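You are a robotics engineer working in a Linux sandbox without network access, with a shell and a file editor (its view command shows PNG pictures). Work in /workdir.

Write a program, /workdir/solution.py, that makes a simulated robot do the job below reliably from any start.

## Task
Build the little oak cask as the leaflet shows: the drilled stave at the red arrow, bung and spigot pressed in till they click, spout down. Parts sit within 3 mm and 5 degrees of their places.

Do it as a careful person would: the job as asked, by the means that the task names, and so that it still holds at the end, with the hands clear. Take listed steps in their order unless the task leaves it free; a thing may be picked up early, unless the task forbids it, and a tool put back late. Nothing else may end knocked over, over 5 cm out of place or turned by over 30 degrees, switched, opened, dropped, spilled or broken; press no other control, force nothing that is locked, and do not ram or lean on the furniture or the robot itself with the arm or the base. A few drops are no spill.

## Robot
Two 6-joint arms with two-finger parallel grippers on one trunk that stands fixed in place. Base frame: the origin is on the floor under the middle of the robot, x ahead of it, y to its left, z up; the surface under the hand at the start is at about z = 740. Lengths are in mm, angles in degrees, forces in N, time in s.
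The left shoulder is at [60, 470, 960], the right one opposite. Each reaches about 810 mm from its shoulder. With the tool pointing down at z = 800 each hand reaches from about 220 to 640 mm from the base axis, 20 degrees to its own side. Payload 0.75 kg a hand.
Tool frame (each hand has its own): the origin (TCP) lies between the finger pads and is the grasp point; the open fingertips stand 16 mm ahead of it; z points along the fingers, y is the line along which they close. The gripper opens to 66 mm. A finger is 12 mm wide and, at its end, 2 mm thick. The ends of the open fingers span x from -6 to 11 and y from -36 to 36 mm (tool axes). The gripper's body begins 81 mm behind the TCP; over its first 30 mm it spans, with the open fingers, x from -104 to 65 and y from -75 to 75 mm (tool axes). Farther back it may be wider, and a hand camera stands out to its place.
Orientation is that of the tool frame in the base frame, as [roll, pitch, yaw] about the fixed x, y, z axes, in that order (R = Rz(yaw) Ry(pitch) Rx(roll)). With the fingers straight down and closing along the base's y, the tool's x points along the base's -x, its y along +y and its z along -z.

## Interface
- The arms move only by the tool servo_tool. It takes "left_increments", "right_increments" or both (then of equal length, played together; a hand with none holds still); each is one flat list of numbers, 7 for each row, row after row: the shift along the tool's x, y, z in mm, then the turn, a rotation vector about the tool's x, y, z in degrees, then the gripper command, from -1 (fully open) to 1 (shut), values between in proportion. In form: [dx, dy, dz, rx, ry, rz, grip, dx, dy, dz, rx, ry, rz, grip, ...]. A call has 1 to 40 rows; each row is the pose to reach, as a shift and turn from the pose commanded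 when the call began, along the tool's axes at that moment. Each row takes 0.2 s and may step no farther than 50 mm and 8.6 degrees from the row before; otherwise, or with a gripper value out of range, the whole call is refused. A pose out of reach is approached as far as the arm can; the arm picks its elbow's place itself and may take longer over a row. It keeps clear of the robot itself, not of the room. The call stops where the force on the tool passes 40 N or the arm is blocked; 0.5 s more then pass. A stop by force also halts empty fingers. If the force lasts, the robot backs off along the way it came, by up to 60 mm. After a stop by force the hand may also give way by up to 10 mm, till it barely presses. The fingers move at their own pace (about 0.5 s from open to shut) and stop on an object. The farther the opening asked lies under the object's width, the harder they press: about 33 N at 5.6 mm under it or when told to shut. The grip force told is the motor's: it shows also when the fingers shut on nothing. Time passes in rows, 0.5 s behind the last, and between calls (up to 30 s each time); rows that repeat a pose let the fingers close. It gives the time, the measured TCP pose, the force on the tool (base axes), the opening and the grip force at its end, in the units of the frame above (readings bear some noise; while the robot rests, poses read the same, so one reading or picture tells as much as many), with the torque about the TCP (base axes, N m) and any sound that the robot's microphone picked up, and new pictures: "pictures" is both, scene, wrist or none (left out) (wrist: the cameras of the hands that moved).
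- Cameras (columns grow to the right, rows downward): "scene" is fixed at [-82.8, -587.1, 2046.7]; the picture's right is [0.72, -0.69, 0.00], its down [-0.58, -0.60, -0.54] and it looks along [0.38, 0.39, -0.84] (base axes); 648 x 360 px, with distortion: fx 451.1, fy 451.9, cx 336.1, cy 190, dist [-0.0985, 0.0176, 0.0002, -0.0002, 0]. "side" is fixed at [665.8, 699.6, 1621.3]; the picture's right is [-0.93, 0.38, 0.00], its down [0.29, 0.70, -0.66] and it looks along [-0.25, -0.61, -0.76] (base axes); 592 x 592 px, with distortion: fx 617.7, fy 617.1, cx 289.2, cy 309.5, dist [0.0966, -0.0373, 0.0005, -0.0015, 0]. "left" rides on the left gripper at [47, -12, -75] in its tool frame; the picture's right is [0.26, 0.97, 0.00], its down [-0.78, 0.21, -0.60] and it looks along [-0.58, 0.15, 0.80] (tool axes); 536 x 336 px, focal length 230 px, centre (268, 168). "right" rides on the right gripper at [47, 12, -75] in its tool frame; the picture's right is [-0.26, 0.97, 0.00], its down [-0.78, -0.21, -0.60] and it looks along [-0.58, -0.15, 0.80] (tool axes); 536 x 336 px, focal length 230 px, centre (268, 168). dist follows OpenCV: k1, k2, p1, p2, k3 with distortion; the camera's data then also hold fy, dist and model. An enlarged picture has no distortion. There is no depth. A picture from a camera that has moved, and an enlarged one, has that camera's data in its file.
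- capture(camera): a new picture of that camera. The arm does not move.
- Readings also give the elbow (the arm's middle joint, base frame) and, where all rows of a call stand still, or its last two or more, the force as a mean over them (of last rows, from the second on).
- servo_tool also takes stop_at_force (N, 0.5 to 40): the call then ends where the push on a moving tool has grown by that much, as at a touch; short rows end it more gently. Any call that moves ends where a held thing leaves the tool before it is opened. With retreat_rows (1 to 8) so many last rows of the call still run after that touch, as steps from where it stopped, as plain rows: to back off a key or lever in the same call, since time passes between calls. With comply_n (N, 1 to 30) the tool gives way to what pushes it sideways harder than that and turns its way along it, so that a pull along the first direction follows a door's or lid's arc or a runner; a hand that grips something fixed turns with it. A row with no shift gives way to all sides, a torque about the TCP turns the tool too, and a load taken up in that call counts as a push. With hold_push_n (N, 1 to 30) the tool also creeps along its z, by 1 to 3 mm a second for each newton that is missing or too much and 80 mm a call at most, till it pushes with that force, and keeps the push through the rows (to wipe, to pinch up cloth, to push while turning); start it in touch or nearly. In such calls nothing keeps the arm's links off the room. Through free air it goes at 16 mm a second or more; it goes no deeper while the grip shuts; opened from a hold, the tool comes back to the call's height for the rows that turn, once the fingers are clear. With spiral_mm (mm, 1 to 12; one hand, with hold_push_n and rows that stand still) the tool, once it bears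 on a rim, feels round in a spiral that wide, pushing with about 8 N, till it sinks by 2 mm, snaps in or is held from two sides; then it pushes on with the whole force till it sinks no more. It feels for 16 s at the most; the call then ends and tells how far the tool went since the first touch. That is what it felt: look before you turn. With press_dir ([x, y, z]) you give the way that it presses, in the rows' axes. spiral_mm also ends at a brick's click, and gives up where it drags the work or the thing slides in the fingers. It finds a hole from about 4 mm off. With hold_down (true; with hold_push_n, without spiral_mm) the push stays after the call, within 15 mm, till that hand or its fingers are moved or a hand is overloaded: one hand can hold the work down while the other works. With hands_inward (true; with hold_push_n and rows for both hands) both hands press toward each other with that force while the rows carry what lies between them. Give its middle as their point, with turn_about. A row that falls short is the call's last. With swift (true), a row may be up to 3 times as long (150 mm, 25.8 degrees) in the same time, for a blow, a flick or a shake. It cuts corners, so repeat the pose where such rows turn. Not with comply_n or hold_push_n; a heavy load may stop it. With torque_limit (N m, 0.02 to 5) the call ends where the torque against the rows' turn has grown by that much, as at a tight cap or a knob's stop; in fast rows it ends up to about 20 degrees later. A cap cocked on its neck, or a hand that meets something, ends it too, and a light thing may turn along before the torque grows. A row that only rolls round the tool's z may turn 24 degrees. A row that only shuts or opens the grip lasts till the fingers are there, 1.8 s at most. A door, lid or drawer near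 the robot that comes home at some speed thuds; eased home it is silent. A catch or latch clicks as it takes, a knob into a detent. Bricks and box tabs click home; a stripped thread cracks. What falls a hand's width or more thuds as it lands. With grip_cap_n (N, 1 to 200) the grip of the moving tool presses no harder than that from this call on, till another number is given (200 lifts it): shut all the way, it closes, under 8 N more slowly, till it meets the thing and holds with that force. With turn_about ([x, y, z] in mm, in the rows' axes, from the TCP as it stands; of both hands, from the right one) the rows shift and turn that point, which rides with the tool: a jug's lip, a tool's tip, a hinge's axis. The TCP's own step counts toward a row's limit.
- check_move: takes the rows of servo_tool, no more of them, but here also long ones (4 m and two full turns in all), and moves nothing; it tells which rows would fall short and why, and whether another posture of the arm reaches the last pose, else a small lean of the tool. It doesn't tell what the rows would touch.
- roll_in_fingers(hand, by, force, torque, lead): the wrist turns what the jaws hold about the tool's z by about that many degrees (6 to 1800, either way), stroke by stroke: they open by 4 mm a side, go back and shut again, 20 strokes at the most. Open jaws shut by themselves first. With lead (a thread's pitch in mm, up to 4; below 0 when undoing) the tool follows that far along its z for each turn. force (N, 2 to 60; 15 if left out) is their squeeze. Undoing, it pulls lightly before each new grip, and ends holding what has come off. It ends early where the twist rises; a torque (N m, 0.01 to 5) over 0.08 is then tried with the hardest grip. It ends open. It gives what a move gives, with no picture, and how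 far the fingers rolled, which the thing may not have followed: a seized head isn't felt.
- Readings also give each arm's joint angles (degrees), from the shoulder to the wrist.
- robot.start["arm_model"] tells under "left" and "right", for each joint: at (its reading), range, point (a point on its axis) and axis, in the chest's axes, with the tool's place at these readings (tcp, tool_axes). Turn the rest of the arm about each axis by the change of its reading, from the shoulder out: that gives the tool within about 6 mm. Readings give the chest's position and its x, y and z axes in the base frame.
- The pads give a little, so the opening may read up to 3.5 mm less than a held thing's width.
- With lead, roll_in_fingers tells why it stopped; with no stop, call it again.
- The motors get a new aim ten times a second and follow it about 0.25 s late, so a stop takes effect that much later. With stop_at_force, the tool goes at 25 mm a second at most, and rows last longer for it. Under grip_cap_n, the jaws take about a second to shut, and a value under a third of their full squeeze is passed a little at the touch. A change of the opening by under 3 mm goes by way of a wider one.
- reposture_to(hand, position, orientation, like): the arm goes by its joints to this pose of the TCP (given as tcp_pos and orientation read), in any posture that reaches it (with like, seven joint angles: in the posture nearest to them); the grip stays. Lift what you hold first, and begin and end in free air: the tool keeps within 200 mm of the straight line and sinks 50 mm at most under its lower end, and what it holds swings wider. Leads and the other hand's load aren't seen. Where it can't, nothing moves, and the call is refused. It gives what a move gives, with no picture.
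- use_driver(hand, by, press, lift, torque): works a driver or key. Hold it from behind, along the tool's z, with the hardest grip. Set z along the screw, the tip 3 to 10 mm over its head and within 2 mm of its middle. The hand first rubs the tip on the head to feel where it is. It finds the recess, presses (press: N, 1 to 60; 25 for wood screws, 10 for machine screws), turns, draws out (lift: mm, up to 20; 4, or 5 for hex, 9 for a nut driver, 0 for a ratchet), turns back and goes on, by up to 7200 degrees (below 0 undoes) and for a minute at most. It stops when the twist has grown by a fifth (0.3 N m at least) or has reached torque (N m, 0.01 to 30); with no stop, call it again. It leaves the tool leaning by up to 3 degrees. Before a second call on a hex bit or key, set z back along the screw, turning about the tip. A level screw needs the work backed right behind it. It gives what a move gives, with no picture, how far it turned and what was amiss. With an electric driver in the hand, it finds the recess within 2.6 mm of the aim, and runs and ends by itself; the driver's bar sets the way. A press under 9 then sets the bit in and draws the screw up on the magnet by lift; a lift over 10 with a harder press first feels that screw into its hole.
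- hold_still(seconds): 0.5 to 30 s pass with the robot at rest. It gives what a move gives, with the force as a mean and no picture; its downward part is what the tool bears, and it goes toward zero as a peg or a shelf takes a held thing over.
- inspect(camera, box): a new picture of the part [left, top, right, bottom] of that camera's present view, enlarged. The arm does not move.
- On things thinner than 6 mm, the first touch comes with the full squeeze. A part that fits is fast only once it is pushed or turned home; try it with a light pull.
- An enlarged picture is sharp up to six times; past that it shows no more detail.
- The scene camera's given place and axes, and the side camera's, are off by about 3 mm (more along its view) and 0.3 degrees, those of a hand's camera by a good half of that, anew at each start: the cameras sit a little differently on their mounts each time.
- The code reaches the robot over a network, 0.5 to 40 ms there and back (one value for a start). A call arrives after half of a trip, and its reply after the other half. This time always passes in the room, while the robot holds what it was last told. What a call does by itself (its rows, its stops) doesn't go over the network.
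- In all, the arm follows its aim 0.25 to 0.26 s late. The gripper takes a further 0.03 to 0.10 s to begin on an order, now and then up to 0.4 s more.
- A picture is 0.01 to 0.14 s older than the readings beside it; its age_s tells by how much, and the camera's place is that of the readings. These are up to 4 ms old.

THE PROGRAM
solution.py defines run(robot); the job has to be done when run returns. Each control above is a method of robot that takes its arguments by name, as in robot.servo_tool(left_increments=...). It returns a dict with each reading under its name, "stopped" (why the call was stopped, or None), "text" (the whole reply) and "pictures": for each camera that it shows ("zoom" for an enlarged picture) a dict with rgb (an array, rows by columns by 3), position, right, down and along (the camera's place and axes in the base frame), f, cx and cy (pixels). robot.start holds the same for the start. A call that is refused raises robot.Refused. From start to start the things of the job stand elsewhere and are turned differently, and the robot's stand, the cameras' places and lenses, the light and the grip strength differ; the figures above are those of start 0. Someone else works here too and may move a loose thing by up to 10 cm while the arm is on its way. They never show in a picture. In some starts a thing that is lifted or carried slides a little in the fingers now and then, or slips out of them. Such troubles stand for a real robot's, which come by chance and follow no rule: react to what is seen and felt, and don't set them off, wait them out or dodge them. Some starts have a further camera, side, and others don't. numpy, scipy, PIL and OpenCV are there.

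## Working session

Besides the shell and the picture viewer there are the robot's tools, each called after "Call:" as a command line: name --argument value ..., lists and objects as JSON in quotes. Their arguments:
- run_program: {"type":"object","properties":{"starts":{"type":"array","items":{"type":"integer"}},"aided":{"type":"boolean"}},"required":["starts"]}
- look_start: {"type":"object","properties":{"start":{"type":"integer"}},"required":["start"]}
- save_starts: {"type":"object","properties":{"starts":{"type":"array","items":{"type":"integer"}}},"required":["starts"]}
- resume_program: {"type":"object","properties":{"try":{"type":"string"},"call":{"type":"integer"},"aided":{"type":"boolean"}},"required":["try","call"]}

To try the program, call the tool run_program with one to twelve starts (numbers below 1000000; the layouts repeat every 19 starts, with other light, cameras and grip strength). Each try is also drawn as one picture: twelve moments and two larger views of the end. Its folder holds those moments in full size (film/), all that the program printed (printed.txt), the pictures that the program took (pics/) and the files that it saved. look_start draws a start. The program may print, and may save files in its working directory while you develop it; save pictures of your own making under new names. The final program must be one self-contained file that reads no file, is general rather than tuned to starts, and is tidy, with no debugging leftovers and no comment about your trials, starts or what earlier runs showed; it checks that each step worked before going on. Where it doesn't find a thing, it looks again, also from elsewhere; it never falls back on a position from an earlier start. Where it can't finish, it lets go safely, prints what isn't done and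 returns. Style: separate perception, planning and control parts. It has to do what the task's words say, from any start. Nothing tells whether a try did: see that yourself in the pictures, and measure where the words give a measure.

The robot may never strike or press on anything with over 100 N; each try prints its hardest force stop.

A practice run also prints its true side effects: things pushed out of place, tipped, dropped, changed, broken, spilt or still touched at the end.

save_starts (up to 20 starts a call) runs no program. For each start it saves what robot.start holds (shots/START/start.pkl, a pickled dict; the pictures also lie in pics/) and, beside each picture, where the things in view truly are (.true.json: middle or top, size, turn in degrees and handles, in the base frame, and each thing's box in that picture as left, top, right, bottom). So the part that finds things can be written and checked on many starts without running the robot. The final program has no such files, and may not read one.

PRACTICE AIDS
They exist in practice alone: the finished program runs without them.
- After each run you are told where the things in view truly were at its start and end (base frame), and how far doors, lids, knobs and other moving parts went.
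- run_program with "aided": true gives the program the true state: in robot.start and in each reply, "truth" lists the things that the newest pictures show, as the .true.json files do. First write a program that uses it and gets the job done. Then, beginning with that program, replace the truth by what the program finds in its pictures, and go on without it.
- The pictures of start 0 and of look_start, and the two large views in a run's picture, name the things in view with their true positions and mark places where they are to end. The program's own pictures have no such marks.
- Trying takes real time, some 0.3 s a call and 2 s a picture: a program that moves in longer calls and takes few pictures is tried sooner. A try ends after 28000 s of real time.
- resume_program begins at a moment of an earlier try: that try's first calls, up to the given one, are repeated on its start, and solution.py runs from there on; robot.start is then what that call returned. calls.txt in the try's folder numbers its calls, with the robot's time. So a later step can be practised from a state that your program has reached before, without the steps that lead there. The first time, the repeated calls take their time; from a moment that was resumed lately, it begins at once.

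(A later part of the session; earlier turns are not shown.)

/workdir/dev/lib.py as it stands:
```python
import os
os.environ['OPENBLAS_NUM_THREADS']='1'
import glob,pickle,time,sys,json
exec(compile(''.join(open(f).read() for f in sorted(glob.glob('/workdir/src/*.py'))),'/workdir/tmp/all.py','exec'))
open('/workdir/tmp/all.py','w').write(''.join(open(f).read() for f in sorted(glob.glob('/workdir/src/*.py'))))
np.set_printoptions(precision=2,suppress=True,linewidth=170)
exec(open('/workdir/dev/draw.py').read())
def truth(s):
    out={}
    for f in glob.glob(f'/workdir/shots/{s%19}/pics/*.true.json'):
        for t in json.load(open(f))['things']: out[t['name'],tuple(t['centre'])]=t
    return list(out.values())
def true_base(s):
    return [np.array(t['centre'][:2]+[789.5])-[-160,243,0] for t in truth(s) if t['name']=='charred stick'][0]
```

```bash
cd /workdir && grep -n "CK spigot" -A60 runs/023_start27/log.txt | grep -v " v[0-9]" | cut -c1-220 | head -90
```

```text
919: 974 2003.2   442  == CK spigot S(180) seated 16
920- 974 2003.2   445  check_on spigot@[-147.   -0.  -10.]
922- 977 2010.2   447  take spigot@[-147.    1.  -10.] G(left,w15,o33,c0.0,f42,p[-23.   0.   5.],y[ 0. -1.  0.],z[ 0.5   0.   -0.87])
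926- 985 2037.3   448   grip left 0.0 -> 15.0 F [-2.7, 3.3, 1.7]
927- 986 2039.2   448   find_in_hand spigot@[-148.    1.   14.]
929: 987 2039.2   448  == CK spigot S(180) seated 16
930- 987 2039.2   448  insertion spigot@[-147.   -0.   15.] S(180) P(c0.2,s0,o28) G(left,w16,o66,c0.0,f-1,p[-23.  -0.   6.],y[ 0.   -1.   -0.02],z[ 0.5   0.02 -0.86])
934- 994 2052.2   451  hover .
936- 995 2055.2   451   pre [16.51  4.03  0.33] tip [-16.51   3.57  -1.87] rot [0.07 0.3 ] sd 2.19
939- 997 2055.2   452   miss [16.85  3.79  0.58] tip [-16.85   3.25  -1.94] rot [0.25 0.51] sd 0.29
940- 998 2057.8   452   pre [16.57  2.    0.25] tip [-16.57   1.49  -1.33] rot [0.09 0.  ] sd 1.16
943-1000 2057.8   452   miss [16.62  2.05  0.33] tip [-16.62   1.62  -1.26] rot [0.24 0.09] sd 0.26
944-1002 2061.2   452  lean left [3. 0. 0.] F [-2.3, -0.2, -3.7] off [6.69 2.   1.44] ok
945-1002 2061.2   452  pre [0.17 2.72 0.43] tip [-0.17  2.16  1.65] rot [-0.22 -0.3 ] sd 2.27
948-1004 2061.2   453  miss [0.64 3.31 0.6 ] tip [-0.64  2.51  2.17] rot [-0.06 -0.53] sd 0.35
949-1004 2061.2   453  press_home
950-1005 2064.0   453   TEXT heard: snap
951-1005 2064.0   453   lean left [7. 0. 0.] F [-15.2, 8.1, 2.8] off [4.91 1.98 2.9 ] ok
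952-1006 2065.7   453   lean left [12.  0.  0.] F [-8.7, 1.0, -1.9] off [28.11 14.95  4.9 ] ok
953-1007 2067.4   453  lean left [1. 0. 0.] F [-5.1, 3.7, -0.9] off [-0.2   0.09  0.19] ok
954-1008 2068.8   453  grip left 28.5 -> 29.0 F [-3.5, 4.2, 0.0]
955:1009 2071.3   453  == CK spigot S(180) seated 16
956-1009 2071.3   453  review .
963-1019 2093.5   458   miss fit iron hoop 0 views 0/0.00/0 [0. 0. 0.] home
964-1019 2093.5   458   miss fit steel hoop 0 views 0/0.00/0 [0. 0. 0.] home
965-1019 2093.5   458   miss fit brass hoop 0 views 0/0.00/0 [0. 0. 0.] home
966-1019 2093.5   458   miss fit lid 0 views 0/0.00/0 [-0.  0.  0.] home
967-1021 2108.0   458  END 253 MB 4127 s {'capture': (224, 294), 'reposture_to': (2, 2), 'servo_tool': (527, 2670), 'inspect': (268, 427)} 2 2 {'OPENBLAS_NUM_THREADS': '1', 'OMP_NUM_THREADS': '1'}
```

```bash
cd /workdir && for r in runs/022_start* runs/023_start*; do if grep -q "insertion spigot" $r/log.txt; then echo "== $r"; sed -n '/insertion spigot/,$p' $r/log.txt | grep -E "lean|heard|  miss \[|grip |PRINT" | tail -n 14 | cut -c1-150; fi; done
```

```text
== runs/022_start19
 829 1659.9   422   miss [16.87  1.56  0.53] tip [-16.87   0.66  -1.42] rot [0.37 0.01] sd 0.3
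 831 1663.7   422  lean left [3. 0. 0.] F [-5.1, 4.5, -0.4] off [6.66 1.68 1.38] ok
 833 1663.7   424  miss [0.07 2.49 0.53] tip [-0.07  2.04  1.43] rot [-0.05 -0.52] sd 0.36
 834 1666.8   424   TEXT heard: snap
 834 1666.8   424   lean left [7. 0. 0.] F [-14.2, 8.7, 0.8] off [3.66 1.03 1.35] ok
 836 1669.7   424  grip left 28.5 -> 28.9 F [-2.6, 5.4, -0.5]
== runs/022_start20
 977 2067.7   489   miss [15.34  3.79  0.71] tip [-15.34   3.65   1.02] rot [0.14 0.04] sd 0.32
 980 2070.5   489   miss [16.67  0.96  0.27] tip [-16.67  -0.05   0.96] rot [ 0.06 -0.25] sd 0.29
 982 2074.0   489  lean left [3. 0. 0.] F [-6.7, 5.4, -0.6] off [3.9  2.81 1.77] ok
 984 2074.0   490  miss [3.09 3.65 0.63] tip [-3.09  2.94  2.17] rot [ 0.35 -0.34] sd 0.35
 985 2076.8   490   TEXT heard: snap
 985 2076.8   490   lean left [7. 0. 0.] F [-11.7, 4.7, 0.5] off [3.07 2.65 2.39] ok
 986 2078.2   490  TEXT heard: pop
 987 2079.5   490  grip left 28.5 -> 29.2 F [1.0, -3.9, -1.2]
== runs/022_start21
 865 1757.2   475   miss [16.43  2.66  0.17] tip [-16.43   2.18   1.53] rot [-0.16 -0.07] sd 0.34
 867 1760.7   475  lean left [3. 0. 0.] F [-6.0, 4.5, -0.4] off [6.02 1.79 1.49] ok
 870 1760.7   476  miss [0.89 2.43 0.64] tip [-0.89  1.92  1.48] rot [-0.03 -0.58] sd 0.38
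 871 1763.8   476   TEXT heard: snap
 871 1763.8   476   lean left [7. 0. 0.] F [-13.6, 7.5, 0.9] off [5.09 2.1  2.03] ok
 873 1766.5   476  TEXT heard: pop
 873 1766.5   476  grip left 28.5 -> 28.1 F [1.2, -3.0, 0.1]
== runs/022_start22
1048 2140.0   562   miss [17.04  0.97  0.9 ] tip [-17.04  -0.3    0.92] rot [-0.81  0.3 ] sd 0.31
1050 2144.4   562  lean right [ 3.  0. -0.] F [-3.5, -0.6, -1.1] off [ 4.81 -1.42  1.15] ok
1052 2144.4   563  miss [2.8  2.32 0.99] tip [-2.8  -1.44  1.81] rot [ 0.75 -0.42] sd 0.34
1053 2147.0   563   TEXT heard: snap
1053 2147.0   563   lean right [ 7.  0. -0.] F [-13.4, -6.9, 0.7] off [ 4.5  -2.46  2.63] ok
1054 2148.4   563  TEXT heard: pop
1055 2149.8   563  grip right 28.6 -> 28.1 F [0.6, 1.4, 0.0]
== runs/023_start24
 869 1770.0   406  grip left 28.5 -> 29.3 F [-2.3, 2.8, -0.8]
 888 1808.0   416  PRINT Setback: the iron hoop isn't where it was.
 917 1886.0   432  PRINT Setback: no iron hoop is to be seen.
 932 1929.6   440  PRINT Setback: no iron hoop is to be seen.
 948 1976.8   447  PRINT Setback: no iron hoop is to be seen.
 965 2022.7   452  PRINT Setback: no iron hoop is to be seen.
 980 2057.5   458  PRINT Setback: no iron hoop is to be seen.
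 995 2105.9   467  PRINT Setback: no iron hoop is to be seen.
1010 2143.9   474  PRINT Setback: no iron hoop is to be seen.
1025 2178.5   480  PRINT Setback: no iron hoop is to be seen.
1041 2219.5   486  PRINT Setback: no iron hoop is to be seen.
1056 2252.7   494  PRINT Setback: no iron hoop is to be seen.
1071 2285.4   499  PRINT Setback: no iron hoop is to be seen.
1086 2326.1   506  PRINT Setback: no iron hoop is to be seen.
== runs/023_start27
 997 2055.2   452   miss [16.85  3.79  0.58] tip [-16.85   3.25  -1.94] rot [0.25 0.51] sd 0.29
1000 2057.8   452   miss [16.62  2.05  0.33] tip [-16.62   1.62  -1.26] rot [0.24 0.09] sd 0.26
1002 2061.2   452  lean left [3. 0. 0.] F [-2.3, -0.2, -3.7] off [6.69 2.   1.44] ok
1004 2061.2   453  miss [0.64 3.31 0.6 ] tip [-0.64  2.51  2.17] rot [-0.06 -0.53] sd 0.35
1005 2064.0   453   TEXT heard: snap
1005 2064.0   453   lean left [7. 0. 0.] F [-15.2, 8.1, 2.8] off [4.91 1.98 2.9 ] ok
1006 2065.7   453   lean left [12.  0.  0.] F [-8.7, 1.0, -1.9] off [28.11 14.95  4.9 ] ok
1007 2067.4   453  lean left [1. 0. 0.] F [-5.1, 3.7, -0.9] off [-0.2   0.09  0.19] ok
1008 2068.8   453  grip left 28.5 -> 29.0 F [-3.5, 4.2, 0.0]
== runs/023_start29
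 815 1646.6   505   miss [15.96  1.61  0.39] tip [-15.96   1.31   0.93] rot [-0.06  0.09] sd 0.29
 817 1650.1   505  lean left [3. 0. 0.] F [-2.7, 1.1, -1.1] off [7.04 2.06 1.1 ] ok
 819 1650.1   506  miss [0.11 2.5  0.39] tip [-0.11  1.96  1.55] rot [-0.06 -0.26] sd 0.31
 820 1652.9   506   TEXT heard: snap
 820 1652.9   506   lean left [7. 0. 0.] F [-13.5, 7.3, 1.5] off [5.65 1.38 2.66] ok
 821 1654.8   506   lean left [12.   0.1  0. ] F [-10.3, 2.8, -2.1] off [31.92 15.18  5.  ] ok
 822 1656.7   506  lean left [1. 0. 0.] F [-5.1, 4.0, -0.5] off [ 0.1  -0.3   0.39] ok
 823 1658.1   506  grip left 28.7 -> 28.8 F [-1.5, 2.8, -0.9]
== runs/023_start30
 994 1933.3   429  grip left 28.5 -> 28.3 F [-2.5, 3.5, -1.2]
1013 1969.5   436  PRINT Setback: the iron hoop isn't where it was.
1043 2057.3   453  PRINT Setback: no iron hoop is to be seen.
1058 2089.8   458  PRINT Setback: no iron hoop is to be seen.
1073 2127.1   464  PRINT Setback: no iron hoop is to be seen.
1088 2156.2   469  PRINT Setback: no iron hoop is to be seen.
1103 2195.2   477  PRINT Setback: no iron hoop is to be seen.
1119 2248.0   485  PRINT Setback: no iron hoop is to be seen.
1136 2285.9   491  PRINT Setback: no iron hoop is to be seen.
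1152 2330.3   495  PRINT Setback: no iron hoop is to be seen.
1167 2363.9   504  PRINT Setback: no iron hoop is to be seen.
1183 2407.9   511  PRINT Setback: no iron hoop is to be seen.
1198 2451.0   517  PRINT Setback: no iron hoop is to be seen.
1213 2489.0   524  PRINT Setback: no iron hoop is to be seen.
== runs/023_start37
 985 2202.5   788   miss [16.91  3.13  1.32] tip [-16.91   2.61  -1.73] rot [0.05 0.53] sd 0.32
 988 2205.1   788   miss [16.47  5.78  0.49] tip [-16.47   2.21  -5.34] rot [0.17 0.36] sd 0.31
 991 2207.5   789   miss [16.96  1.68  0.56] tip [-16.96   1.43  -0.89] rot [0.03 0.36] sd 0.3
 993 2211.0   789  lean left [3. 0. 0.] F [-6.7, 6.7, -0.5] off [6.69 1.79 1.34] ok
 995 2211.0   789  miss [-0.3   2.87  1.06] tip [0.3  2.13 1.92] rot [-0.64 -0.77] sd 0.36
 996 2213.6   789   TEXT heard: snap
 996 2213.6   789   lean left [7. 0. 0.] F [-13.1, 7.2, 0.7] off [5.36 1.24 2.85] ok
 997 2215.5   789   lean left [12.  0.  0.] F [-4.7, -9.5, -3.7] off [34.19 19.39  4.46] ok
 998 2217.3   789  lean left [1. 0. 0.] F [-2.8, -2.1, -0.6] off [0.3  0.12 0.37] ok
 999 2218.6   789  grip left 28.8 -> 28.6 F [-0.6, -1.9, -0.6]
== runs/023_start47
 950 2009.8   518  grip right 28.5 -> 28.3 F [-0.8, 0.7, -1.3]
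 969 2054.4   529  PRINT Setback: the iron hoop isn't where it was.
1001 2171.1   548  PRINT Setback: no iron hoop is to be seen.
1016 2208.9   556  PRINT Setback: no iron hoop is to be seen.
1031 2250.3   562  PRINT Setback: no iron hoop is to be seen.
1047 2301.4   569  PRINT Setback: no iron hoop is to be seen.
1062 2336.0   575  PRINT Setback: no iron hoop is to be seen.
1079 2379.5   583  PRINT Setback: no iron hoop is to be seen.
1094 2417.9   589  PRINT Setback: no iron hoop is to be seen.
1110 2459.1   595  PRINT Setback: no iron hoop is to be seen.
1125 2489.4   601  PRINT Setback: no iron hoop is to be seen.
1143 2549.7   612  PRINT Setback: no iron hoop is to be seen.
1159 2595.9   618  PRINT Setback: no iron hoop is to be seen.
1174 2633.2   624  PRINT Setback: no iron hoop is to be seen.
== runs/023_start53
 978 1974.2   457   lean left [ 0.  0. -5.] F [-2.1, 4.0, 16.0] off [0.61 4.16 2.58] ok
 989 1990.1   463  PRINT Setback: the iron hoop isn't where it was.
1019 2083.3   482  PRINT Setback: no iron hoop is to be seen.
1035 2123.6   489  PRINT Setback: no iron hoop is to be seen.
1050 2154.7   496  PRINT Setback: no iron hoop is to be seen.
1067 2194.7   503  PRINT Setback: no iron hoop is to be seen.
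1082 2230.3   510  PRINT Setback: no iron hoop is to be seen.
1099 2281.1   518  PRINT Setback: no iron hoop is to be seen.
1114 2322.1   523  PRINT Setback: no iron hoop is to be seen.
1129 2358.5   531  PRINT Setback: no iron hoop is to be seen.
1144 2393.8   537  PRINT Setback: no iron hoop is to be seen.
1160 2431.0   545  PRINT Setback: no iron hoop is to be seen.
1175 2467.2   552  PRINT Setback: no iron hoop is to be seen.
1190 2506.3   559  PRINT Setback: no iron hoop is to be seen.
```

```bash
cd /workdir && grep -v " v[0-9]" runs/023_start52/log.txt | grep -vE " pre \[| grip | hover" | sed -n '/^ 5[0-9][0-9] /,$p' | cut -c1-200 | head -130
```

```text
 501 1004.8   235  lean right [ 0. -0. -3.] F [-5.2, -8.5, 4.1] off [-0.76 -1.86 -4.51] ok
 503 1004.8   236  miss [2.71 1.45 0.74] tip [-1.44 -0.16  2.71] rot [-0.62 -0.08] sd 0.35
 503 1004.8   236  ease_home
 506 1010.4   236  == CK stave S(108) seated 7
 506 1010.4   236  examine S(108)
 510 1010.4   238   miss fit stave 4 views 280/0.63/741 [0.11 0.91 0.36] home
 510 1010.4   238  == CK stave S(-108) seated 8
 510 1010.4   247  check_on stave@[120. 424. -41.]
 510 1010.4   255  PRINT Setback: the stave isn't where it was.
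 510 1010.4   255  recover stave@[120. 424. -41.]
 510 1010.4   255   forget stave@[120. 424. -41.]
 510 1010.4   255   take_stock . . 5 .
 525 1065.6   263    add stave@[121. 425. -42.]
 525 1065.6   263  == CK stave S(-108) seated 8
 525 1065.6   271  check_on stave@[121. 425. -42.]
 531 1095.2   276  take stave@[120. 425. -41.] G(left,w34,o52,c0.2,f267,p[  5.   0. 112.],y[ 0. -1. -0.],z[-0.87  0.   -0.5 ])
 539 1114.8   277   find_in_hand stave@[118. 424. -19.]
 540 1114.8   278  == CK stave S(-108) seated 8
 540 1114.8   280  pass_on stave@[120. 425. -20.] G(right,w15,o66,c12.0,f75,p[ 0.  0. 58.],y[-1.  0.  0.],z[ 0.   -0.97  0.26]) .
 551 1141.5   282   find_in_hand stave@[-108.   68.  171.]
 552 1141.5   282  == CK stave S(-108) seated 8
 552 1141.5   284  pass_on stave@[-108.   69.  170.] G(left,w12,o66,c12.0,f232,p[ -1.   0. 110.],y[1. 0. 0.],z[ 0.    0.97 -0.26]) .
 567 1176.2   286  == CK stave S(-108) seated 8
 567 1176.2   288  pass_on stave@[-136.   99.  141.] G(right,w15,o66,c12.0,f66,p[ 0.  0. 58.],y[1. 0. 0.],z[0. 0. 1.]) .
 581 1203.6   290  == CK stave S(-108) seated 8
 581 1203.6   291  pass_on stave@[-108.   93.  170.] G(left,w34,o66,c3.7,f196,p[ 5.  0. 86.],y[0. 1. 0.],z[-1.  0. -0.]) .
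 593 1221.8   293  == CK stave S(-108) seated 8
 593 1221.8   295  pass_on stave@[-122.   28.  144.] G(right,w9,o66,c1.5,f429,p[ -2.   0. 142.],y[1. 0. 0.],z[ 0.    0.71 -0.71]) .
 605 1240.7   297  == CK stave S(-108) seated 8
 605 1240.7   297  insertion stave@[-62. 145. 117.] S(-108) P(c0.7,s0,o22) G(right,w10,o66,c0.0,f-1,p[ -3.   2. 140.],y[ 1.    0.03 -0.  ],z[-0.02  0.71 -0.7 ])
 616 1274.3   305   miss [13.25  3.92  0.97] tip [-1.65 -3.56 13.25] rot [-0.76  0.51] sd 1.33
 621 1284.3   308   miss UNSEEN [15.6   2.37  0.06] tip [-0.14 -2.37 15.6 ] rot [-0.04 -0.02] sd 4.06
 622 1284.3   308   miss UNSEEN [15.56  2.36  0.06] tip [-0.14 -2.36 15.56] rot [-0.03 -0.01] sd 6.48
 628 1294.3   310   miss UNSEEN [15.44  0.86  0.39] tip [ 0.86 -0.05 15.44] rot [-0.06  0.07] sd 5.61
 628 1294.3   310   miss UNSEEN [15.44  0.86  0.39] tip [ 0.86 -0.05 15.44] rot [-0.06  0.07] sd 7.47
 634 1305.5   312   miss UNSEEN [19.03  1.36  0.22] tip [-1.24 -0.55 19.03] rot [-0.02  0.21] sd 6.74
 634 1305.5   312   miss UNSEEN [19.03  1.36  0.22] tip [-1.24 -0.55 19.03] rot [-0.02  0.21] sd 8.27
 639 1314.0   315   miss [19.12  4.15  0.6 ] tip [ 2.66  3.19 19.12] rot [-0.04 -0.13] sd 2.39
 644 1324.7   319   miss UNSEEN [16.79  0.79  0.25] tip [ 0.34  0.71 16.79] rot [0.04 0.1 ] sd 8.08
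 645 1324.7   319   miss UNSEEN [16.8   0.78  0.27] tip [ 0.34  0.7  16.8 ] rot [0.03 0.09] sd 9.25
 650 1333.2   322   miss UNSEEN [15.71  3.3   0.62] tip [-3.06 -1.23 15.71] rot [-0.02 -0.13] sd 5.09
 651 1333.2   323   miss UNSEEN [15.71  3.28  0.61] tip [-3.05 -1.21 15.71] rot [-0.   -0.13] sd 7.03
 656 1340.9   325  lean right [ 0. -0. -3.] F [2.9, 4.2, 7.1] off [-0.92  1.29 -1.11] ok
 656 1340.9   325  miss UNSEEN [6.88 1.42 0.31] tip [-1.31 -0.52  6.88] rot [0.23 0.13] sd 5.71
 656 1340.9   325  miss UNSEEN [6.88 1.42 0.31] tip [-1.31 -0.52  6.88] rot [0.23 0.13] sd 7.38
 662 1352.0   329  ease_home
 663 1354.8   329   lean right [ 0. -0. -5.] F [4.1, 6.8, 12.9] off [-0.82  1.4   5.27] ok
 663 1354.8   329   miss UNSEEN [5.   3.53 1.06] tip [-3.48  0.59  5.  ] rot [0.59 0.86] sd 3.93
 663 1354.8   329   miss UNSEEN [5.   3.53 1.06] tip [-3.48  0.59  5.  ] rot [0.59 0.86] sd 6.55
 668 1363.3   330  == CK stave S(-108) seated 8
 668 1363.3   330  examine S(-108)
 670 1363.3   332   miss fit stave 2 views 9/0.31/174 [0.81 3.16 5.94] NOT HOME
 674 1372.9   334   miss fit stave 4 views -3/0.25/570 [4.65 1.51 3.5 ] NOT HOME
 674 1372.9   334  PRINT Setback: the stave isn't where it was.
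 674 1372.9   334  recover stave@[-17. -51.  69.]
 674 1372.9   334   forget stave@[-17. -51.  69.]
 674 1372.9   334   take_stock . . 5 .
 689 1423.2   347  == CK stave S(-108) seated 8
 689 1423.2   355  check_on stave@[105. 216. -34.]
 695 1450.9   363  shove stave@[105. 217. -35.] T(left,p[ 6. 30. 34.],s[ -4. -41.   3.],z[ 0.76 -0.58 -0.3 ])
 706 1479.9   364  check_on stave@[124. 229. -35.] 2
 712 1487.6   366  == CK stave S(-108) seated 8
 712 1487.6   372  check_on stave@[123. 225. -37.]
 718 1507.8   380  take stave@[123. 225. -38.] G(left,w34,o54,c1.2,f-1,p[ -5.   1. 106.],y[-0.02 -1.    0.06],z[ 0.77 -0.05 -0.63])
 726 1527.2   380   find_in_hand stave@[122. 226. -15.]
 727 1527.2   381  == CK stave S(-108) seated 8
 727 1527.2   383  pass_on stave@[122. 227. -14.] G(right,w15,o66,c12.0,f21,p[ 0.  0. 30.],y[-1. -0. -0.],z[ 0.  1. -0.]) .
 739 1550.1   385  == CK stave S(-108) seated 8
 739 1550.1   387  pass_on stave@[-163. -144.  114.] G(left,w12,o66,c4.3,f143,p[-1.  0. 86.],y[-1. -0.  0.],z[ 0.   -0.87 -0.5 ]) .
 753 1587.1   390  == CK stave S(-108) seated 8
 753 1587.1   391  pass_on stave@[-109. -114.  170.] G(right,w9,o66,c1.5,f430,p[ -2.   0. 142.],y[-1. -0. -0.],z[ 0.    0.71 -0.71]) .
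 766 1614.0   392  == CK stave S(-108) seated 8
 766 1614.0   393  insertion stave@[-108. -116.  168.] S(-108) P(c0.8,s0,o22) G(right,w10,o66,c0.0,f-1,p[ -3.  -2. 141.],y[-1.    0.02  0.  ],z[ 0.01  0.72 -0.7 ])
 777 1658.5   402   miss UNSEEN [15.96  1.52  0.28] tip [ 1.4  -0.59 15.96] rot [-0.12 -0.25] sd 1.8
 778 1658.5   402   miss [14.08  2.08  2.03] tip [ 2.05 -0.39 14.08] rot [ 0.18 -0.17] sd 2.21
 782 1665.7   404   miss UNSEEN [16.99  1.69  0.43] tip [ 1.26 -1.12 16.99] rot [ 0.14 -0.4 ] sd 9.64
 782 1665.7   404   miss UNSEEN [16.99  1.69  0.43] tip [ 1.26 -1.12 16.99] rot [ 0.14 -0.4 ] sd 10.67
 788 1681.7   408   miss [16.93  4.2   0.75] tip [ 2.25 -3.55 16.93] rot [-0.02 -0.7 ] sd 1.26
 793 1692.6   409   miss [12.65  1.11  0.64] tip [-0.59 -0.94 12.65] rot [-0.25  0.25] sd 0.93
 795 1695.8   410  lean right [ 0. -0. -3.] F [-2.8, -4.2, 4.3] off [-1.06 -0.8  -6.48] ok
 796 1695.8   410  miss [1.31 0.22 0.35] tip [ 0.06 -0.21  1.31] rot [-0.3   0.17] sd 1.14
 796 1695.8   410  ease_home
 799 1701.0   410  == CK stave S(-108) seated 8
 799 1701.0   410  examine S(-108)
 803 1701.0   412   miss fit stave 4 views 154/0.56/500 [-1.2   1.02  0.37] home
 803 1701.0   412  == CK stave S(144) seated 9
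 803 1701.0   417  check_on stave@[-31. 167. -33.]
 803 1701.0   431  PRINT Setback: the stave isn't where it was.
 803 1701.0   431  recover stave@[-31. 167. -33.]
 803 1701.0   431   forget stave@[-31. 167. -33.]
 803 1701.0   431   take_stock . . 5 .
 817 1753.0   445    add stave@[-31. 168. -33.]
 817 1753.0   445  == CK stave S(144) seated 9
 817 1753.0   448  check_on stave@[-31. 168. -33.]
 823 1776.1   491  take stave@[-31. 168. -33.] G(left,w38,o62,c6.2,f-1,p[-4. -0.  7.],y[-0.05  0.96 -0.28],z[ 0.95 -0.04 -0.31])
 831 1818.6   492   STOPPED servo_tool stopped in row 6 (left hand): the held thing left the tool; the commanded pose is now the measured one
 831 1818.6   492   TEXT stopped in row 6 (left hand): the held thing left the tool; the commanded pose is now the measured one
 831 1818.6   492  PRINT Setback: the stave has slipped out.
 831 1818.6   492  recover stave@[-29. 168. -16.]
 831 1818.6   492   forget stave@[-29. 168. -16.]
 831 1818.6   492   take_stock . . 5 .
 846 1857.0   502    add stave@[-31. 168. -33.]
 846 1857.0   503  == CK stave S(144) seated 9
 846 1857.0   506  check_on stave@[-31. 168. -33.]
 852 1882.0   541  take stave@[-30. 168. -32.] G(left,w38,o66,c8.2,f-1,p[-4.  3.  6.],y[ 0.03 -0.89  0.46],z[ 0.86 -0.21 -0.46])
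 859 1922.8   542   find_in_hand stave@[-28. 171.  -5.]
 860 1922.8   542  == CK stave S(144) seated 9
 860 1922.8   543  pass_on stave@[-33. 172. -18.] G(right,w9,o66,c3.4,f417,p[ -2.   0. 142.],y[1. 0. 0.],z[ 0.   -0.71 -0.71]) .
 861 1925.9   543   STOPPED servo_tool stopped in row 8 (left hand): the held thing left the tool; the commanded pose is now the measured one
 861 1925.9   543   TEXT stopped in row 8 (left hand): the held thing left the tool; the commanded pose is now the measured one
 861 1925.9   543  PRINT Setback: the stave has slipped out.
 861 1925.9   543  recover stave@[-20. 204.  20.]
 861 1925.9   543   forget stave@[-20. 204.  20.]
 861 1925.9   543   take_stock . . 5 .
 876 1951.5   553    add stave@[-20. 206. -33.]
 876 1951.5   553  == CK stave S(144) seated 9
 876 1951.5   556  check_on stave@[-20. 206. -33.]
 882 1972.7   561  take stave@[-20. 206. -33.] G(left,w36,o44,c2.7,f-1,p[-3.  0. 18.],y[-0.01 -1.   -0.04],z[ 0.97  0.   -0.25])
 890 1993.2   562   find_in_hand stave@[-21. 209.  -9.]
 891 1993.2   562  == CK stave S(144) seated 9
 891 1993.2   563  pass_on stave@[-21. 207. -10.] G(right,w9,o66,c3.4,f417,p[ -2.   0. 142.],y[1. 0. 0.],z[ 0.   -0.71 -0.71]) .
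 904 2018.3   565  == CK stave S(144) seated 9
 904 2018.3   565  insertion stave@[-123.  106.  142.] S(144) P(c2.1,s4,o22) G(right,w10,o66,c0.0,f-1,p[ -2.  -2. 140.],y[ 1.   -0.05 -0.01],z[-0.04 -0.7  -0.71])
 915 2048.2   568   miss [18.32  2.51  0.68] tip [ 1.89  1.65 18.32] rot [0.37 0.02] sd 0.31
 917 2051.5   568  lean right [ 0. -0. -3.] F [-2.5, -4.2, 4.4] off [-0.91 -2.57 -7.89] ok
 919 2051.5   569  miss [0.89 0.8  1.17] tip [0.21 0.77 0.89] rot [-0.51 -0.07] sd 0.33
 919 2051.5   569  ease_home
 922 2056.9   569  == CK stave S(144) seated 9
 922 2056.9   569  examine S(144)
 926 2056.9   570   miss fit stave 4 views 197/0.55/655 [0.02 0.98 0.88] home
```

```bash
cd /workdir && for r in runs/022_start* runs/023_start*; do echo $r $(grep -c "miss \[" $r/log.txt) $(grep -c "UNSEEN" $r/log.txt) $(grep -c "pass_on" $r/log.txt) $(grep -c "Setback" $r/log.txt) $(grep "END" $r/log.txt | cut -c1-45); done; cat runs/02[23]_start*/log.txt | grep "Setback" | sed 's/.*Setback: //' | sort | uniq -c | sort -rn
```

```text
runs/022_start19 49 0 12 1 848 1717.0 432 END 247 MB 3500 s {'captur
runs/022_start20 48 0 19 2 1001 2131.4 503 END 258 MB 3979 s {'captur
runs/022_start21 53 2 12 1 886 1809.0 488 END 255 MB 3561 s {'captur
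runs/022_start22 59 0 15 3 1068 2197.7 576 END 281 MB 4361 s {'captur
runs/022_start23 30 3 9 26 419 932.1 304 END 317 MB 1909 s {'captur
runs/022_start26 27 2 11 3 1409 3120.1 795 END 286 MB 5528 s {'captur
runs/022_start28 23 0 12 13 734 1479.8 347 END 253 MB 2757 s {'captur
runs/022_start32 8 0 0 13 256 603.4 203 END 323 MB 1180 s {'captur
runs/022_start33 38 2 14 15 1187 2677.8 694 END 242 MB 4885 s {'captur
runs/022_start34 31 0 15 18 1033 2330.9 571 END 282 MB 4065 s {'captur
runs/023_start24 43 0 14 14 1086 2326.1 506 END 251 MB 4427 s {'captur
runs/023_start27 43 12 13 1 1021 2108.0 458 END 253 MB 4127 s {'captur
runs/023_start29 50 0 9 1 836 1693.1 510 END 239 MB 3580 s {'captur
runs/023_start30 61 0 10 15 1213 2489.0 524 END 251 MB 4608 s {'captur
runs/023_start31 3 0 0 14 1087 2378.3 487 END 236 MB 3619 s {'captur
runs/023_start37 52 0 12 9 1012 2254.8 793 END 298 MB 4524 s {'captur
runs/023_start45 30 0 15 13 902 1968.2 590 END 341 MB 3751 s {'captur
runs/023_start47 46 0 11 19 1174 2633.2 624 END 266 MB 4767 s {'captur
runs/023_start52 35 17 19 19 1124 2622.7 723 END 311 MB 4795 s {'captur
runs/023_start53 48 0 14 15 1190 2506.3 559 END 269 MB 4673 s {'captur
     48 no iron hoop is to be seen.
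     28 no way for the right arm.
     27 the stave can be neither gripped nor dragged.
     18 the stave can be neither gripped nor pushed.
     16 the stave isn't where it was.
     14 the stave isn't to be seen.
     14 no tap stave is to be seen.
     13 no stave is to be seen.
      9 the stave has shifted.
      8 the stave has slipped out.
      6 the stave wasn't gripped as planned.
      4 the stick has slid in the fingers.
      4 the iron hoop isn't where it was.
      1 the steel hoop has slipped out.
      1 the stave has slid in the fingers.
      1 the spigot wasn't gripped as planned.
      1 the lid isn't where it was.
      1 no way for the left arm.
      1 a pose is out of the right arm's reach.
```

```bash
cd /workdir && awk '$1>=605 && $1<=640' runs/023_start52/log.txt | cut -c1-170; awk '$1>=766 && $1<=797' runs/023_start52/log.txt | cut -c1-170; cat dev/show.py
```

```text
 605 1240.7   297  v286 right f230 | kit 196/0.66/196 d0.4,0.2 | stave NO 2/0.51/2
 605 1240.7   297  == CK stave S(-108) seated 8
 605 1240.7   297  insertion stave@[-62. 145. 117.] S(-108) P(c0.7,s0,o22) G(right,w10,o66,c0.0,f-1,p[ -3.   2. 140.],y[ 1.    0.03 -0.  ],z[-0.02  0.71 -0.7 ])
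 609 1259.9   302  v287 left f230 | kit 198/0.60/198 d0.6,0.0 | stave 42/0.75/43 d1.9,1.5
 610 1259.9   303  v288 left f563 | kit 41/0.48/42 d0.1,0.0 | stave 48/0.76/49 d2.2,1.5
 613 1270.9   303  v289 left f230 | kit 116/0.58/116 d0.8,0.1 | stave 19/0.70/19 d0.5,0.0
 614 1270.9   304  hover .
 614 1270.9   304   v290 left f838 | kit 35/0.46/14 d0.5,0.1 | stave 15/0.62/15 d0.7,0.3
 615 1274.3   304   pre [14.    3.21  0.74] tip [-1.21 -2.98 14.  ] rot [-0.52  0.35] sd 2.15
 616 1274.3   305   v291 left f813 | kit 30/0.43/9 d0.6,0.2 | stave 31/0.66/7 d0.8,0.3
 616 1274.3   305   miss [13.25  3.92  0.97] tip [-1.65 -3.56 13.25] rot [-0.76  0.51] sd 1.33
 618 1279.8   307   v292 left f230 | kit 119/0.50/120 d2.4,0.4 | stave NO -0/0.25/-0 | stave 26/0.56/25 d11.7,9.5
 619 1279.8   307   v293 left f893 | kit 34/0.48/35 d0.3,0.1 | stave 21/0.66/21 d3.5,3.8
 620 1284.3   307   pre [15.68  2.4   0.09] tip [-0.18 -2.39 15.68] rot [-0.07 -0.05] sd 4.06
 621 1284.3   308   v294 left f878 | kit 30/0.47/4 d1.3,0.1 | stave NO -3/0.19/-2
 621 1284.3   308   miss UNSEEN [15.6   2.37  0.06] tip [-0.14 -2.37 15.6 ] rot [-0.04 -0.02] sd 4.06
 621 1284.3   308   pre [15.6   2.37  0.06] tip [-0.14 -2.37 15.6 ] rot [-0.04 -0.02] sd 6.48
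 622 1284.3   308   v295 left f868 | kit 32/0.47/9 d0.1,0.0 | stave NO -0/0.28/-3
 622 1284.3   308   miss UNSEEN [15.56  2.36  0.06] tip [-0.14 -2.36 15.56] rot [-0.03 -0.01] sd 6.48
 624 1289.5   310   v296 left f230 | kit 152/0.57/152 d1.0,0.3 | stave 13/0.72/14 d1.8,0.4
 625 1289.5   310  v297 left f956 | kit 20/0.52/11 d0.3,0.2 | stave 11/0.96/11 d0.1,0.3
 627 1292.4   310  hover .
 628 1294.3   310   pre [15.44  0.86  0.39] tip [ 0.86 -0.05 15.44] rot [-0.06  0.07] sd 5.61
 628 1294.3   310   miss UNSEEN [15.44  0.86  0.39] tip [ 0.86 -0.05 15.44] rot [-0.06  0.07] sd 5.61
 628 1294.3   310   pre [15.44  0.86  0.39] tip [ 0.86 -0.05 15.44] rot [-0.06  0.07] sd 7.47
 628 1294.3   310   miss UNSEEN [15.44  0.86  0.39] tip [ 0.86 -0.05 15.44] rot [-0.06  0.07] sd 7.47
 630 1300.3   311   v298 left f230 | kit 68/0.51/68 d0.4,0.2 | stave 25/0.94/13 d0.9,0.1
 631 1300.3   312  v299 left f649 | kit 38/0.55/38 d0.5,0.0 | stave 19/0.93/19 d0.5,0.2
 633 1303.4   312  hover .
 634 1305.5   312   pre [19.03  1.36  0.22] tip [-1.24 -0.55 19.03] rot [-0.02  0.21] sd 6.74
 634 1305.5   312   miss UNSEEN [19.03  1.36  0.22] tip [-1.24 -0.55 19.03] rot [-0.02  0.21] sd 6.74
 634 1305.5   312   pre [19.03  1.36  0.22] tip [-1.24 -0.55 19.03] rot [-0.02  0.21] sd 8.27
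 634 1305.5   312   miss UNSEEN [19.03  1.36  0.22] tip [-1.24 -0.55 19.03] rot [-0.02  0.21] sd 8.27
 636 1309.8   315   v300 left f230 | kit 62/0.51/64 d1.1,0.4 | stave 40/0.69/41 d7.0,8.4
 637 1309.8   315   v301 left f663 | kit 36/0.53/37 d0.3,0.2 | stave 36/0.73/0 d2.7,3.3
 638 1314.0   315   pre [20.92  2.25  0.47] tip [-1.58 -1.6  20.92] rot [-0.07  0.46] sd 3.83
 639 1314.0   315   v302 left f442 | kit 89/0.53/89 d0.2,0.1 | stave 48/0.69/2 d6.1,0.8
 639 1314.0   315   miss [19.12  4.15  0.6 ] tip [ 2.66  3.19 19.12] rot [-0.04 -0.13] sd 2.39
 766 1614.0   392  v360 right f230 | kit 85/0.59/85 d1.7,0.2 | stave 17/0.60/18 d2.1,1.9
 766 1614.0   392  == CK stave S(-108) seated 8
 766 1614.0   393  insertion stave@[-108. -116.  168.] S(-108) P(c0.8,s0,o22) G(right,w10,o66,c0.0,f-1,p[ -3.  -2. 141.],y[-1.    0.02  0.  ],z[ 0.01  0.72 -0.7 ])
 770 1641.1   396  v361 left f230 | kit 286/0.60/286 d1.5,0.1 | stave 45/0.72/45 d1.2,0.5
 771 1641.1   400  v362 left f780 | kit 48/0.50/49 d0.4,0.1 | stave 57/0.73/58 d0.4,1.1
 774 1655.0   400  v363 left f230 | kit 122/0.49/124 d2.5,0.4 | stave 26/0.68/26 d1.3,0.4
 775 1655.0   401  hover .
 775 1655.0   401   v364 left f721 | kit 58/0.49/57 d0.5,0.2 | stave 18/0.67/18 d1.0,0.1
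 776 1658.5   401   pre [15.96  1.52  0.28] tip [ 1.42 -0.55 15.96] rot [-0.12 -0.25] sd 1.8
 777 1658.5   402   v365 left f696 | kit 37/0.42/5 d1.0,0.1 | stave NO 29/0.52/0
 777 1658.5   402   miss UNSEEN [15.96  1.52  0.28] tip [ 1.4  -0.59 15.96] rot [-0.12 -0.25] sd 1.8
 777 1658.5   402   pre [15.96  1.52  0.28] tip [ 1.4  -0.59 15.96] rot [-0.12 -0.25] sd 5.69
 778 1658.5   402   v366 left f702 | kit 40/0.43/40 d0.1,0.0 | stave 31/0.52/2 d2.1,2.0
 778 1658.5   402   miss [14.08  2.08  2.03] tip [ 2.05 -0.39 14.08] rot [ 0.18 -0.17] sd 2.21
 780 1662.4   403   v367 left f230 | kit 187/0.54/187 d1.3,0.1 | stave NO 3/0.32/3 | stave 29/0.90/29 d5.0,1.3
 781 1662.4   404   v368 left f900 | kit 29/0.46/30 d0.5,0.0 | stave 17/0.88/17 d2.9,3.5
 782 1665.7   404   pre [16.99  1.69  0.43] tip [ 1.26 -1.12 16.99] rot [ 0.14 -0.4 ] sd 9.64
 782 1665.7   404   miss UNSEEN [16.99  1.69  0.43] tip [ 1.26 -1.12 16.99] rot [ 0.14 -0.4 ] sd 9.64
 782 1665.7   404   pre [16.99  1.69  0.43] tip [ 1.26 -1.12 16.99] rot [ 0.14 -0.4 ] sd 10.67
 782 1665.7   404   miss UNSEEN [16.99  1.69  0.43] tip [ 1.26 -1.12 16.99] rot [ 0.14 -0.4 ] sd 10.67
 785 1677.8   407   v369 left f230 | kit 202/0.61/202 d1.3,0.1 | stave NO 6/0.42/1 | stave NO 12/0.57/3
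 786 1677.8   407   v370 left f780 | kit 81/0.60/81 d0.5,0.0 | stave 29/0.60/17 d6.5,7.0
 787 1681.7   407   pre [15.63  2.94  0.52] tip [ 2.38 -1.73 15.63] rot [-0.08 -0.49] sd 2.88
 788 1681.7   408   v371 left f800 | kit 85/0.58/85 d0.8,0.2 | stave 32/0.55/32 d2.3,0.2
 788 1681.7   408   miss [16.93  4.2   0.75] tip [ 2.25 -3.55 16.93] rot [-0.02 -0.7 ] sd 1.26
 790 1689.8   409   v372 left f230 | kit 70/0.48/71 d0.9,0.2 | stave 31/0.52/32 d3.6,0.4
 791 1689.8   409   v373 left f626 | kit 90/0.61/90 d0.5,0.1 | stave 58/0.59/58 d2.5,0.3
 792 1692.6   409   pre [12.9   2.42  0.45] tip [ 1.53 -1.87 12.9 ] rot [-0.22 -0.35] sd 1.85
 793 1692.6   409   v374 left f632 | kit 83/0.52/83 d0.9,0.2 | stave 71/0.67/71 d1.7,0.7
 793 1692.6   409   miss [12.65  1.11  0.64] tip [-0.59 -0.94 12.65] rot [-0.25  0.25] sd 0.93
 795 1695.8   410  lean right [ 0. -0. -3.] F [-2.8, -4.2, 4.3] off [-1.06 -0.8  -6.48] ok
 795 1695.8   410  pre [1.66 3.65 0.78] tip [ 3.29 -1.58  1.66] rot [-0.54 -0.56] sd 3.03
 796 1695.8   410  v375 left f632 | kit 82/0.53/82 d1.0,0.2 | stave 71/0.67/70 d2.5,0.8
 796 1695.8   410  miss [1.31 0.22 0.35] tip [ 0.06 -0.21  1.31] rot [-0.3   0.17] sd 1.14
 796 1695.8   410  ease_home
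# show.py run name v1 v2 ... : crops around a thing with its supposed outline
exec(open('/workdir/dev/lib.py').read())
run,name=sys.argv[1:3];ims=[];L=[]
for a in sys.argv[3:]:
    v=load_view(f'{run}/v{int(a):03d}.pkl');T=v.d['things']
    B=[Body(n,KIT if n=='kit' else LEAFLET if n=='leaflet' else KINDS[n].shape,p) for n,p,h in T]
    sel=[b for b,(n,p,h) in zip(B,T) if name=='all' and n not in('kit','leaflet') or n==name or (name=='held' and h)]
    g=np.clip(255*(v.rgb/255.)**0.7,0,255).astype(np.uint8);v.rgb=g
    sc=536/v.size[0]
    im=draw(v,sel,sc=sc*1.0,others=[b for b in B if b not in sel]) if os.environ.get('RAW') is None else cv2.resize(g[:,:,::-1],None,fx=sc,fy=sc)
    ims.append(im[:400]);L.append(f"{a} {v.d['name']}")
sheet(ims,3,labels=L)
```

```bash
cd /workdir && timeout 200 python -u dev/show.py runs/023_start52 held 287 289 291 292 296 298 361 363 371
```

```text
(no output)
```

View /workdir/tmp/m.png

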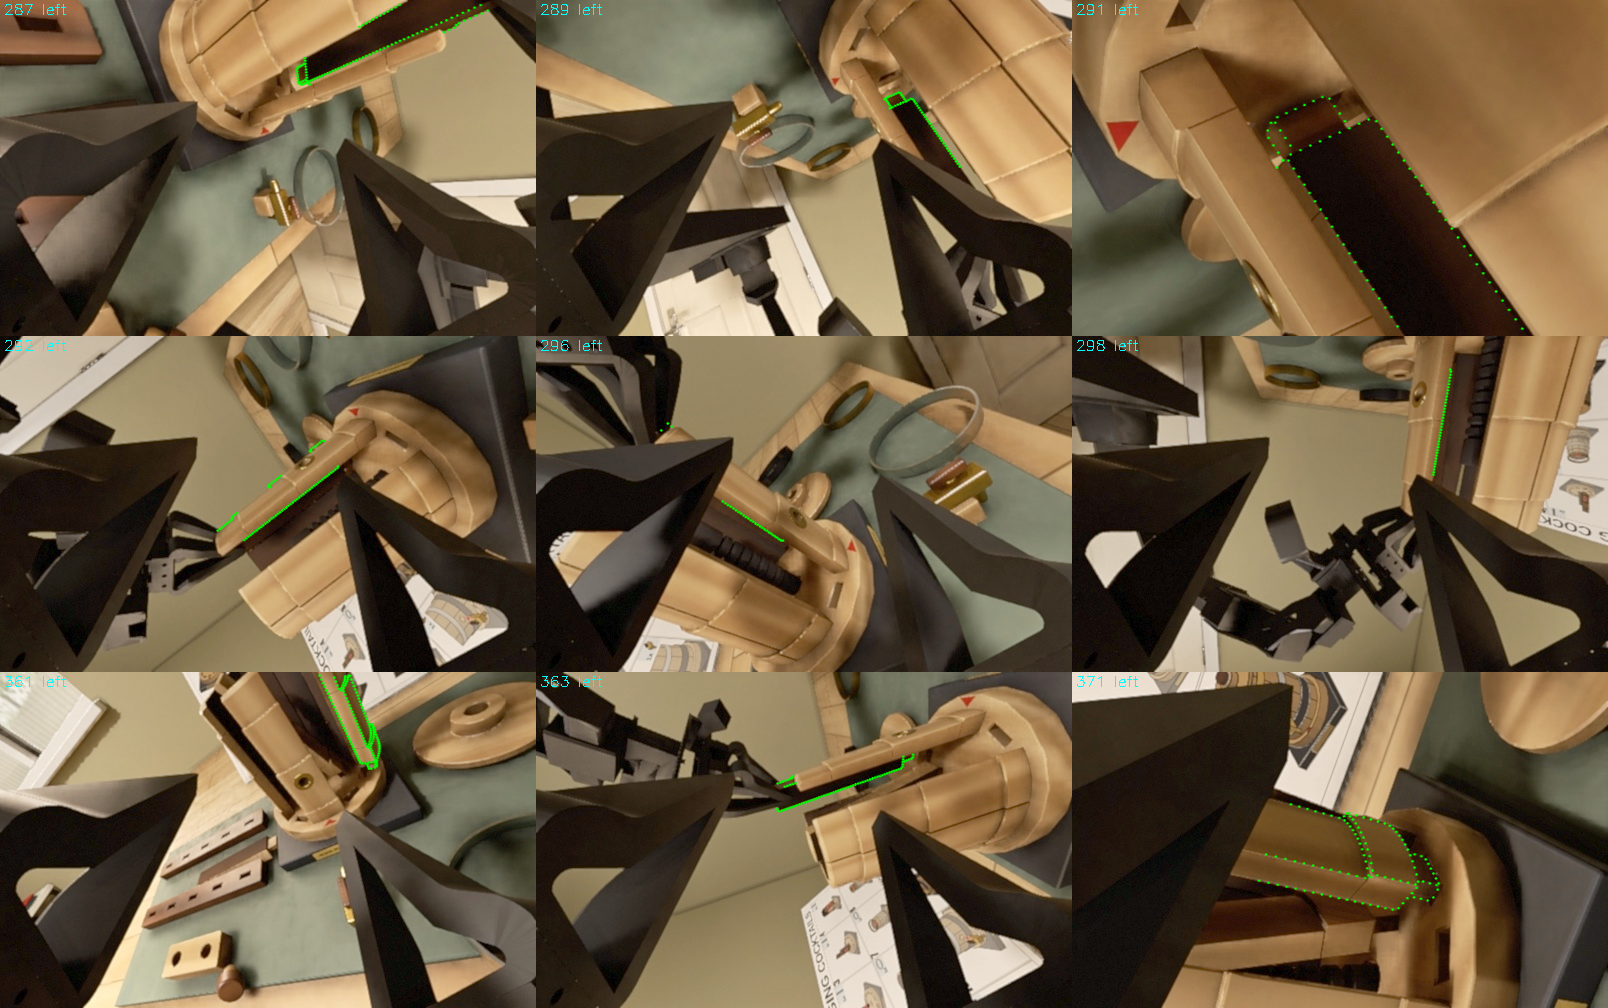

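```bash
cd /workdir && sed -n '/^class Solid/,$p' src/a_geom.py; cp -r src old/src12
```

```text
class Solid:
    """A convex body: its corners, its faces as planes, and its edges with their faces."""

    def __init__(self, corners):
        self.corners = np.asarray(corners, float)
        hull = ConvexHull(self.corners)
        planes = hull.equations
        _, first = np.unique(np.round(planes * [200, 200, 200, 5]) + 0.0, axis=0, return_index=True)
        self.planes = planes[first]
        self.centre = (self.corners.min(0) + self.corners.max(0)) / 2
        self.radius = norm(self.corners - self.centre).max()
        self.edges = []
        for i, (simplex, neighbours) in enumerate(zip(hull.simplices, hull.neighbors)):
            for k, j in enumerate(neighbours):
                if i < j and planes[i, :3] @ planes[j, :3] < 0.9995:
                    self.edges.append((*np.delete(simplex, k), planes[i, :3], planes[j, :3]))

    @cached_property
    def skin(self):
        """Points spread over the surface, the corners among them."""
        spacing, points = np.clip(self.radius / 8, 2.5, 18), [self.corners]
        for a, b, c in self.corners[ConvexHull(self.corners).simplices]:
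            steps = int(2 * max(norm(a - b), norm(b - c), norm(c - a)) / spacing) + 1
            i, j = np.tril_indices(steps + 1)
            points.append(a + np.outer(i, b - a) / steps + np.outer(j, c - b) / steps)
        points = np.vstack(points)
        return points[np.unique(np.round(points / spacing), axis=0, return_index=True)[1]]

    def distance(self, points):
        """A lower bound of the points' distances, negative inside."""
        flat = points.reshape(-1, 3)
        return (self.planes[:, :3] @ flat.T + self.planes[:, 3:]).max(0).reshape(points.shape[:-1])

    def hides(self, eyes, points, slack):
        """Which points lie behind this body as seen from their eyes; slack grows the body."""
        hidden = passes_near(eyes, points, self.centre, self.radius + abs(slack))
        if hidden.any():
            outside = self.planes[:, :3] @ eyes[hidden].T + self.planes[:, 3:] - slack
            rate = self.planes[:, :3] @ (points - eyes)[hidden].T
            crossing = -outside / np.where(np.abs(rate) < 1e-9, 1e-9, rate)
            enter = np.where(rate <= -1e-9, crossing, 0).max(0)
            leave = np.where(rate > -1e-9, crossing, 1).min(0)
            hidden[hidden] = np.maximum(enter, 0) < np.minimum(leave, 1)
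        return hidden


def passes_near(starts, ends, centre, radius):
    rays, to_centre = ends - starts, centre - starts
    along = np.clip(dot(rays, to_centre) / dot(rays, rays), 0, 1)
    miss = rays * along[..., None] - to_centre
    return dot(miss, miss) < radius ** 2


class Shape:
    """A thing's form: convex solids, and points along the edges that a camera can show.

    marks are (corners of a closed line, normal) pairs: rims of holes and painted outlines.
    blocks are solids that hide and obstruct things but whose edges are not sought in pictures.
    patches are (points, normal, shade): where the surface is light (above 0) or dark (below 0).
    bulk, if given, are simpler solids that stand for the shape where it must not bump.
    """

    def __init__(self, solids=(), marks=(), blocks=(), spacing=3.0, bulk=(), patches=()):
        self.solids = [Solid(corners) for corners in (*solids, *blocks)]
        corners = np.vstack([solid.corners for solid in self.solids])
        self.bulk = [Solid(corners) for corners in bulk] or self.solids
        self.corners, self.spacing = corners, spacing
        self.patches = np.array([np.r_[point, n, shade] for points, normal, shade in patches
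                                 for point, n in zip(*np.broadcast_arrays(points, normal))]).reshape(-1, 7)
        self.centre = (corners.min(0) + corners.max(0)) / 2
        self.radius = norm(corners - self.centre).max()
        lines = [(solid.corners[a], solid.corners[b], n1, n2)
                 for solid in self.solids[:len(solids)] for a, b, n1, n2 in solid.edges]
        rows = self._sample(lines, spacing)
        points, n1, n2 = rows[:, :3], rows[:, 6:9], rows[:, 9:]
        rows = rows[self._ends_face(points, n1, n2) | self._ends_face(points, n2, n1)]
        lines = [(a, b, n, n) for loop, normal in marks
                 for a, b, n in zip(loop, np.roll(loop, -1, 0), np.broadcast_to(normal, loop.shape))]
        rows = np.vstack([rows, self._sample(lines, spacing)])
        self.points, self.tangents, self.normal1, self.normal2 = np.split(rows, 4, 1)
        bend = dot(self.normal1, self.normal2)
        self.rounded = (bend > 0.85) & (bend < 0.99999)

    @staticmethod
    def _sample(lines, spacing):
        rows = []
        for a, b, n1, n2 in lines:
            length = norm(b - a)
            if length > 1.2:
                count = max(1, round(length / spacing))
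                rows += [np.r_[a + (b - a) * (k + 0.5) / count, (b - a) / length, n1, n2]
                         for k in range(count)]
        return np.array(rows).reshape(-1, 12)

    def _ends_face(self, points, normal, other):
        """Whether an exposed face ends at these points, rather than running on flush."""
        outward = 0.3 * unit(other - normal * dot(normal, other)[:, None])
        exposed = self.distance(points - outward + 0.02 * normal) > 0
        meets_wall = self.distance(points + outward + 0.02 * normal) < 0
        drops_off = self.distance(points + outward - 0.02 * normal) > 0
        return exposed & (meets_wall | drops_off)

    def joined(self, bodies):
        """The same shape, with half of these bodies' edge points as well."""
        whole = copy.copy(self)
        for body in bodies:
            shape, back = body.shape, body.pose[:3, :3].T
            whole.points = np.vstack([whole.points, apply(body.pose, shape.points[::2])])
            whole.rounded = np.r_[whole.rounded, shape.rounded[::2]]
            for name in ("tangents", "normal1", "normal2"):
                setattr(whole, name, np.vstack([getattr(whole, name), getattr(shape, name)[::2] @ back]))
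        return whole

    def facing(self, eye):
        """The edge points that face the eye; of rounded surfaces, those on the outline."""
        to_eye = eye - self.points
        front1, front2 = dot(self.normal1, to_eye) > 0, dot(self.normal2, to_eye) > 0
        return np.flatnonzero(np.where(self.rounded, front1 != front2, front1 | front2))

    def distance(self, points):
        return np.min([solid.distance(points) for solid in self.solids], 0)

    def nudged(self, at, twist):
        """The pose after a twist about the shape's middle."""
        return nudged(at @ pose(self.centre), twist) @ pose(-self.centre)

    def twist(self, a, b):
        return twist_between(a @ pose(self.centre), b @ pose(self.centre))


class Body:
    """A shape at a pose; as an obstacle it counts as larger by its margin."""

    def __init__(self, name, shape, at, margin=0.0):
        self.name, self.shape, self.pose, self.margin = name, shape, at, margin

    @property
    def centre(self):
        return apply(self.pose, self.shape.centre)

    def moved(self, by):
        return Body(self.name, self.shape, by @ self.pose)

    def grown(self, margin):
        return Body(self.name, self.shape, self.pose, margin)

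    def hides(self, eyes, points, slack=0.0):
        hidden = passes_near(eyes, points, self.centre, self.shape.radius + abs(slack))
        if hidden.any():
            back = inv(self.pose)
            eyes = apply(back, np.broadcast_to(eyes, points.shape)[hidden])
            points = apply(back, points[hidden])
            hidden[hidden] = np.any([solid.hides(eyes, points, slack)
                                     for solid in self.shape.solids], 0)
        return hidden

    def distance(self, points):
        return self.shape.distance(apply(inv(self.pose), points))


def hidden_by(bodies, eyes, points, slack=-0.15):
    hidden = np.zeros(points.shape[:-1], bool)
    for body in bodies:
        hidden |= body.hides(eyes, points, slack)
    return hidden
```

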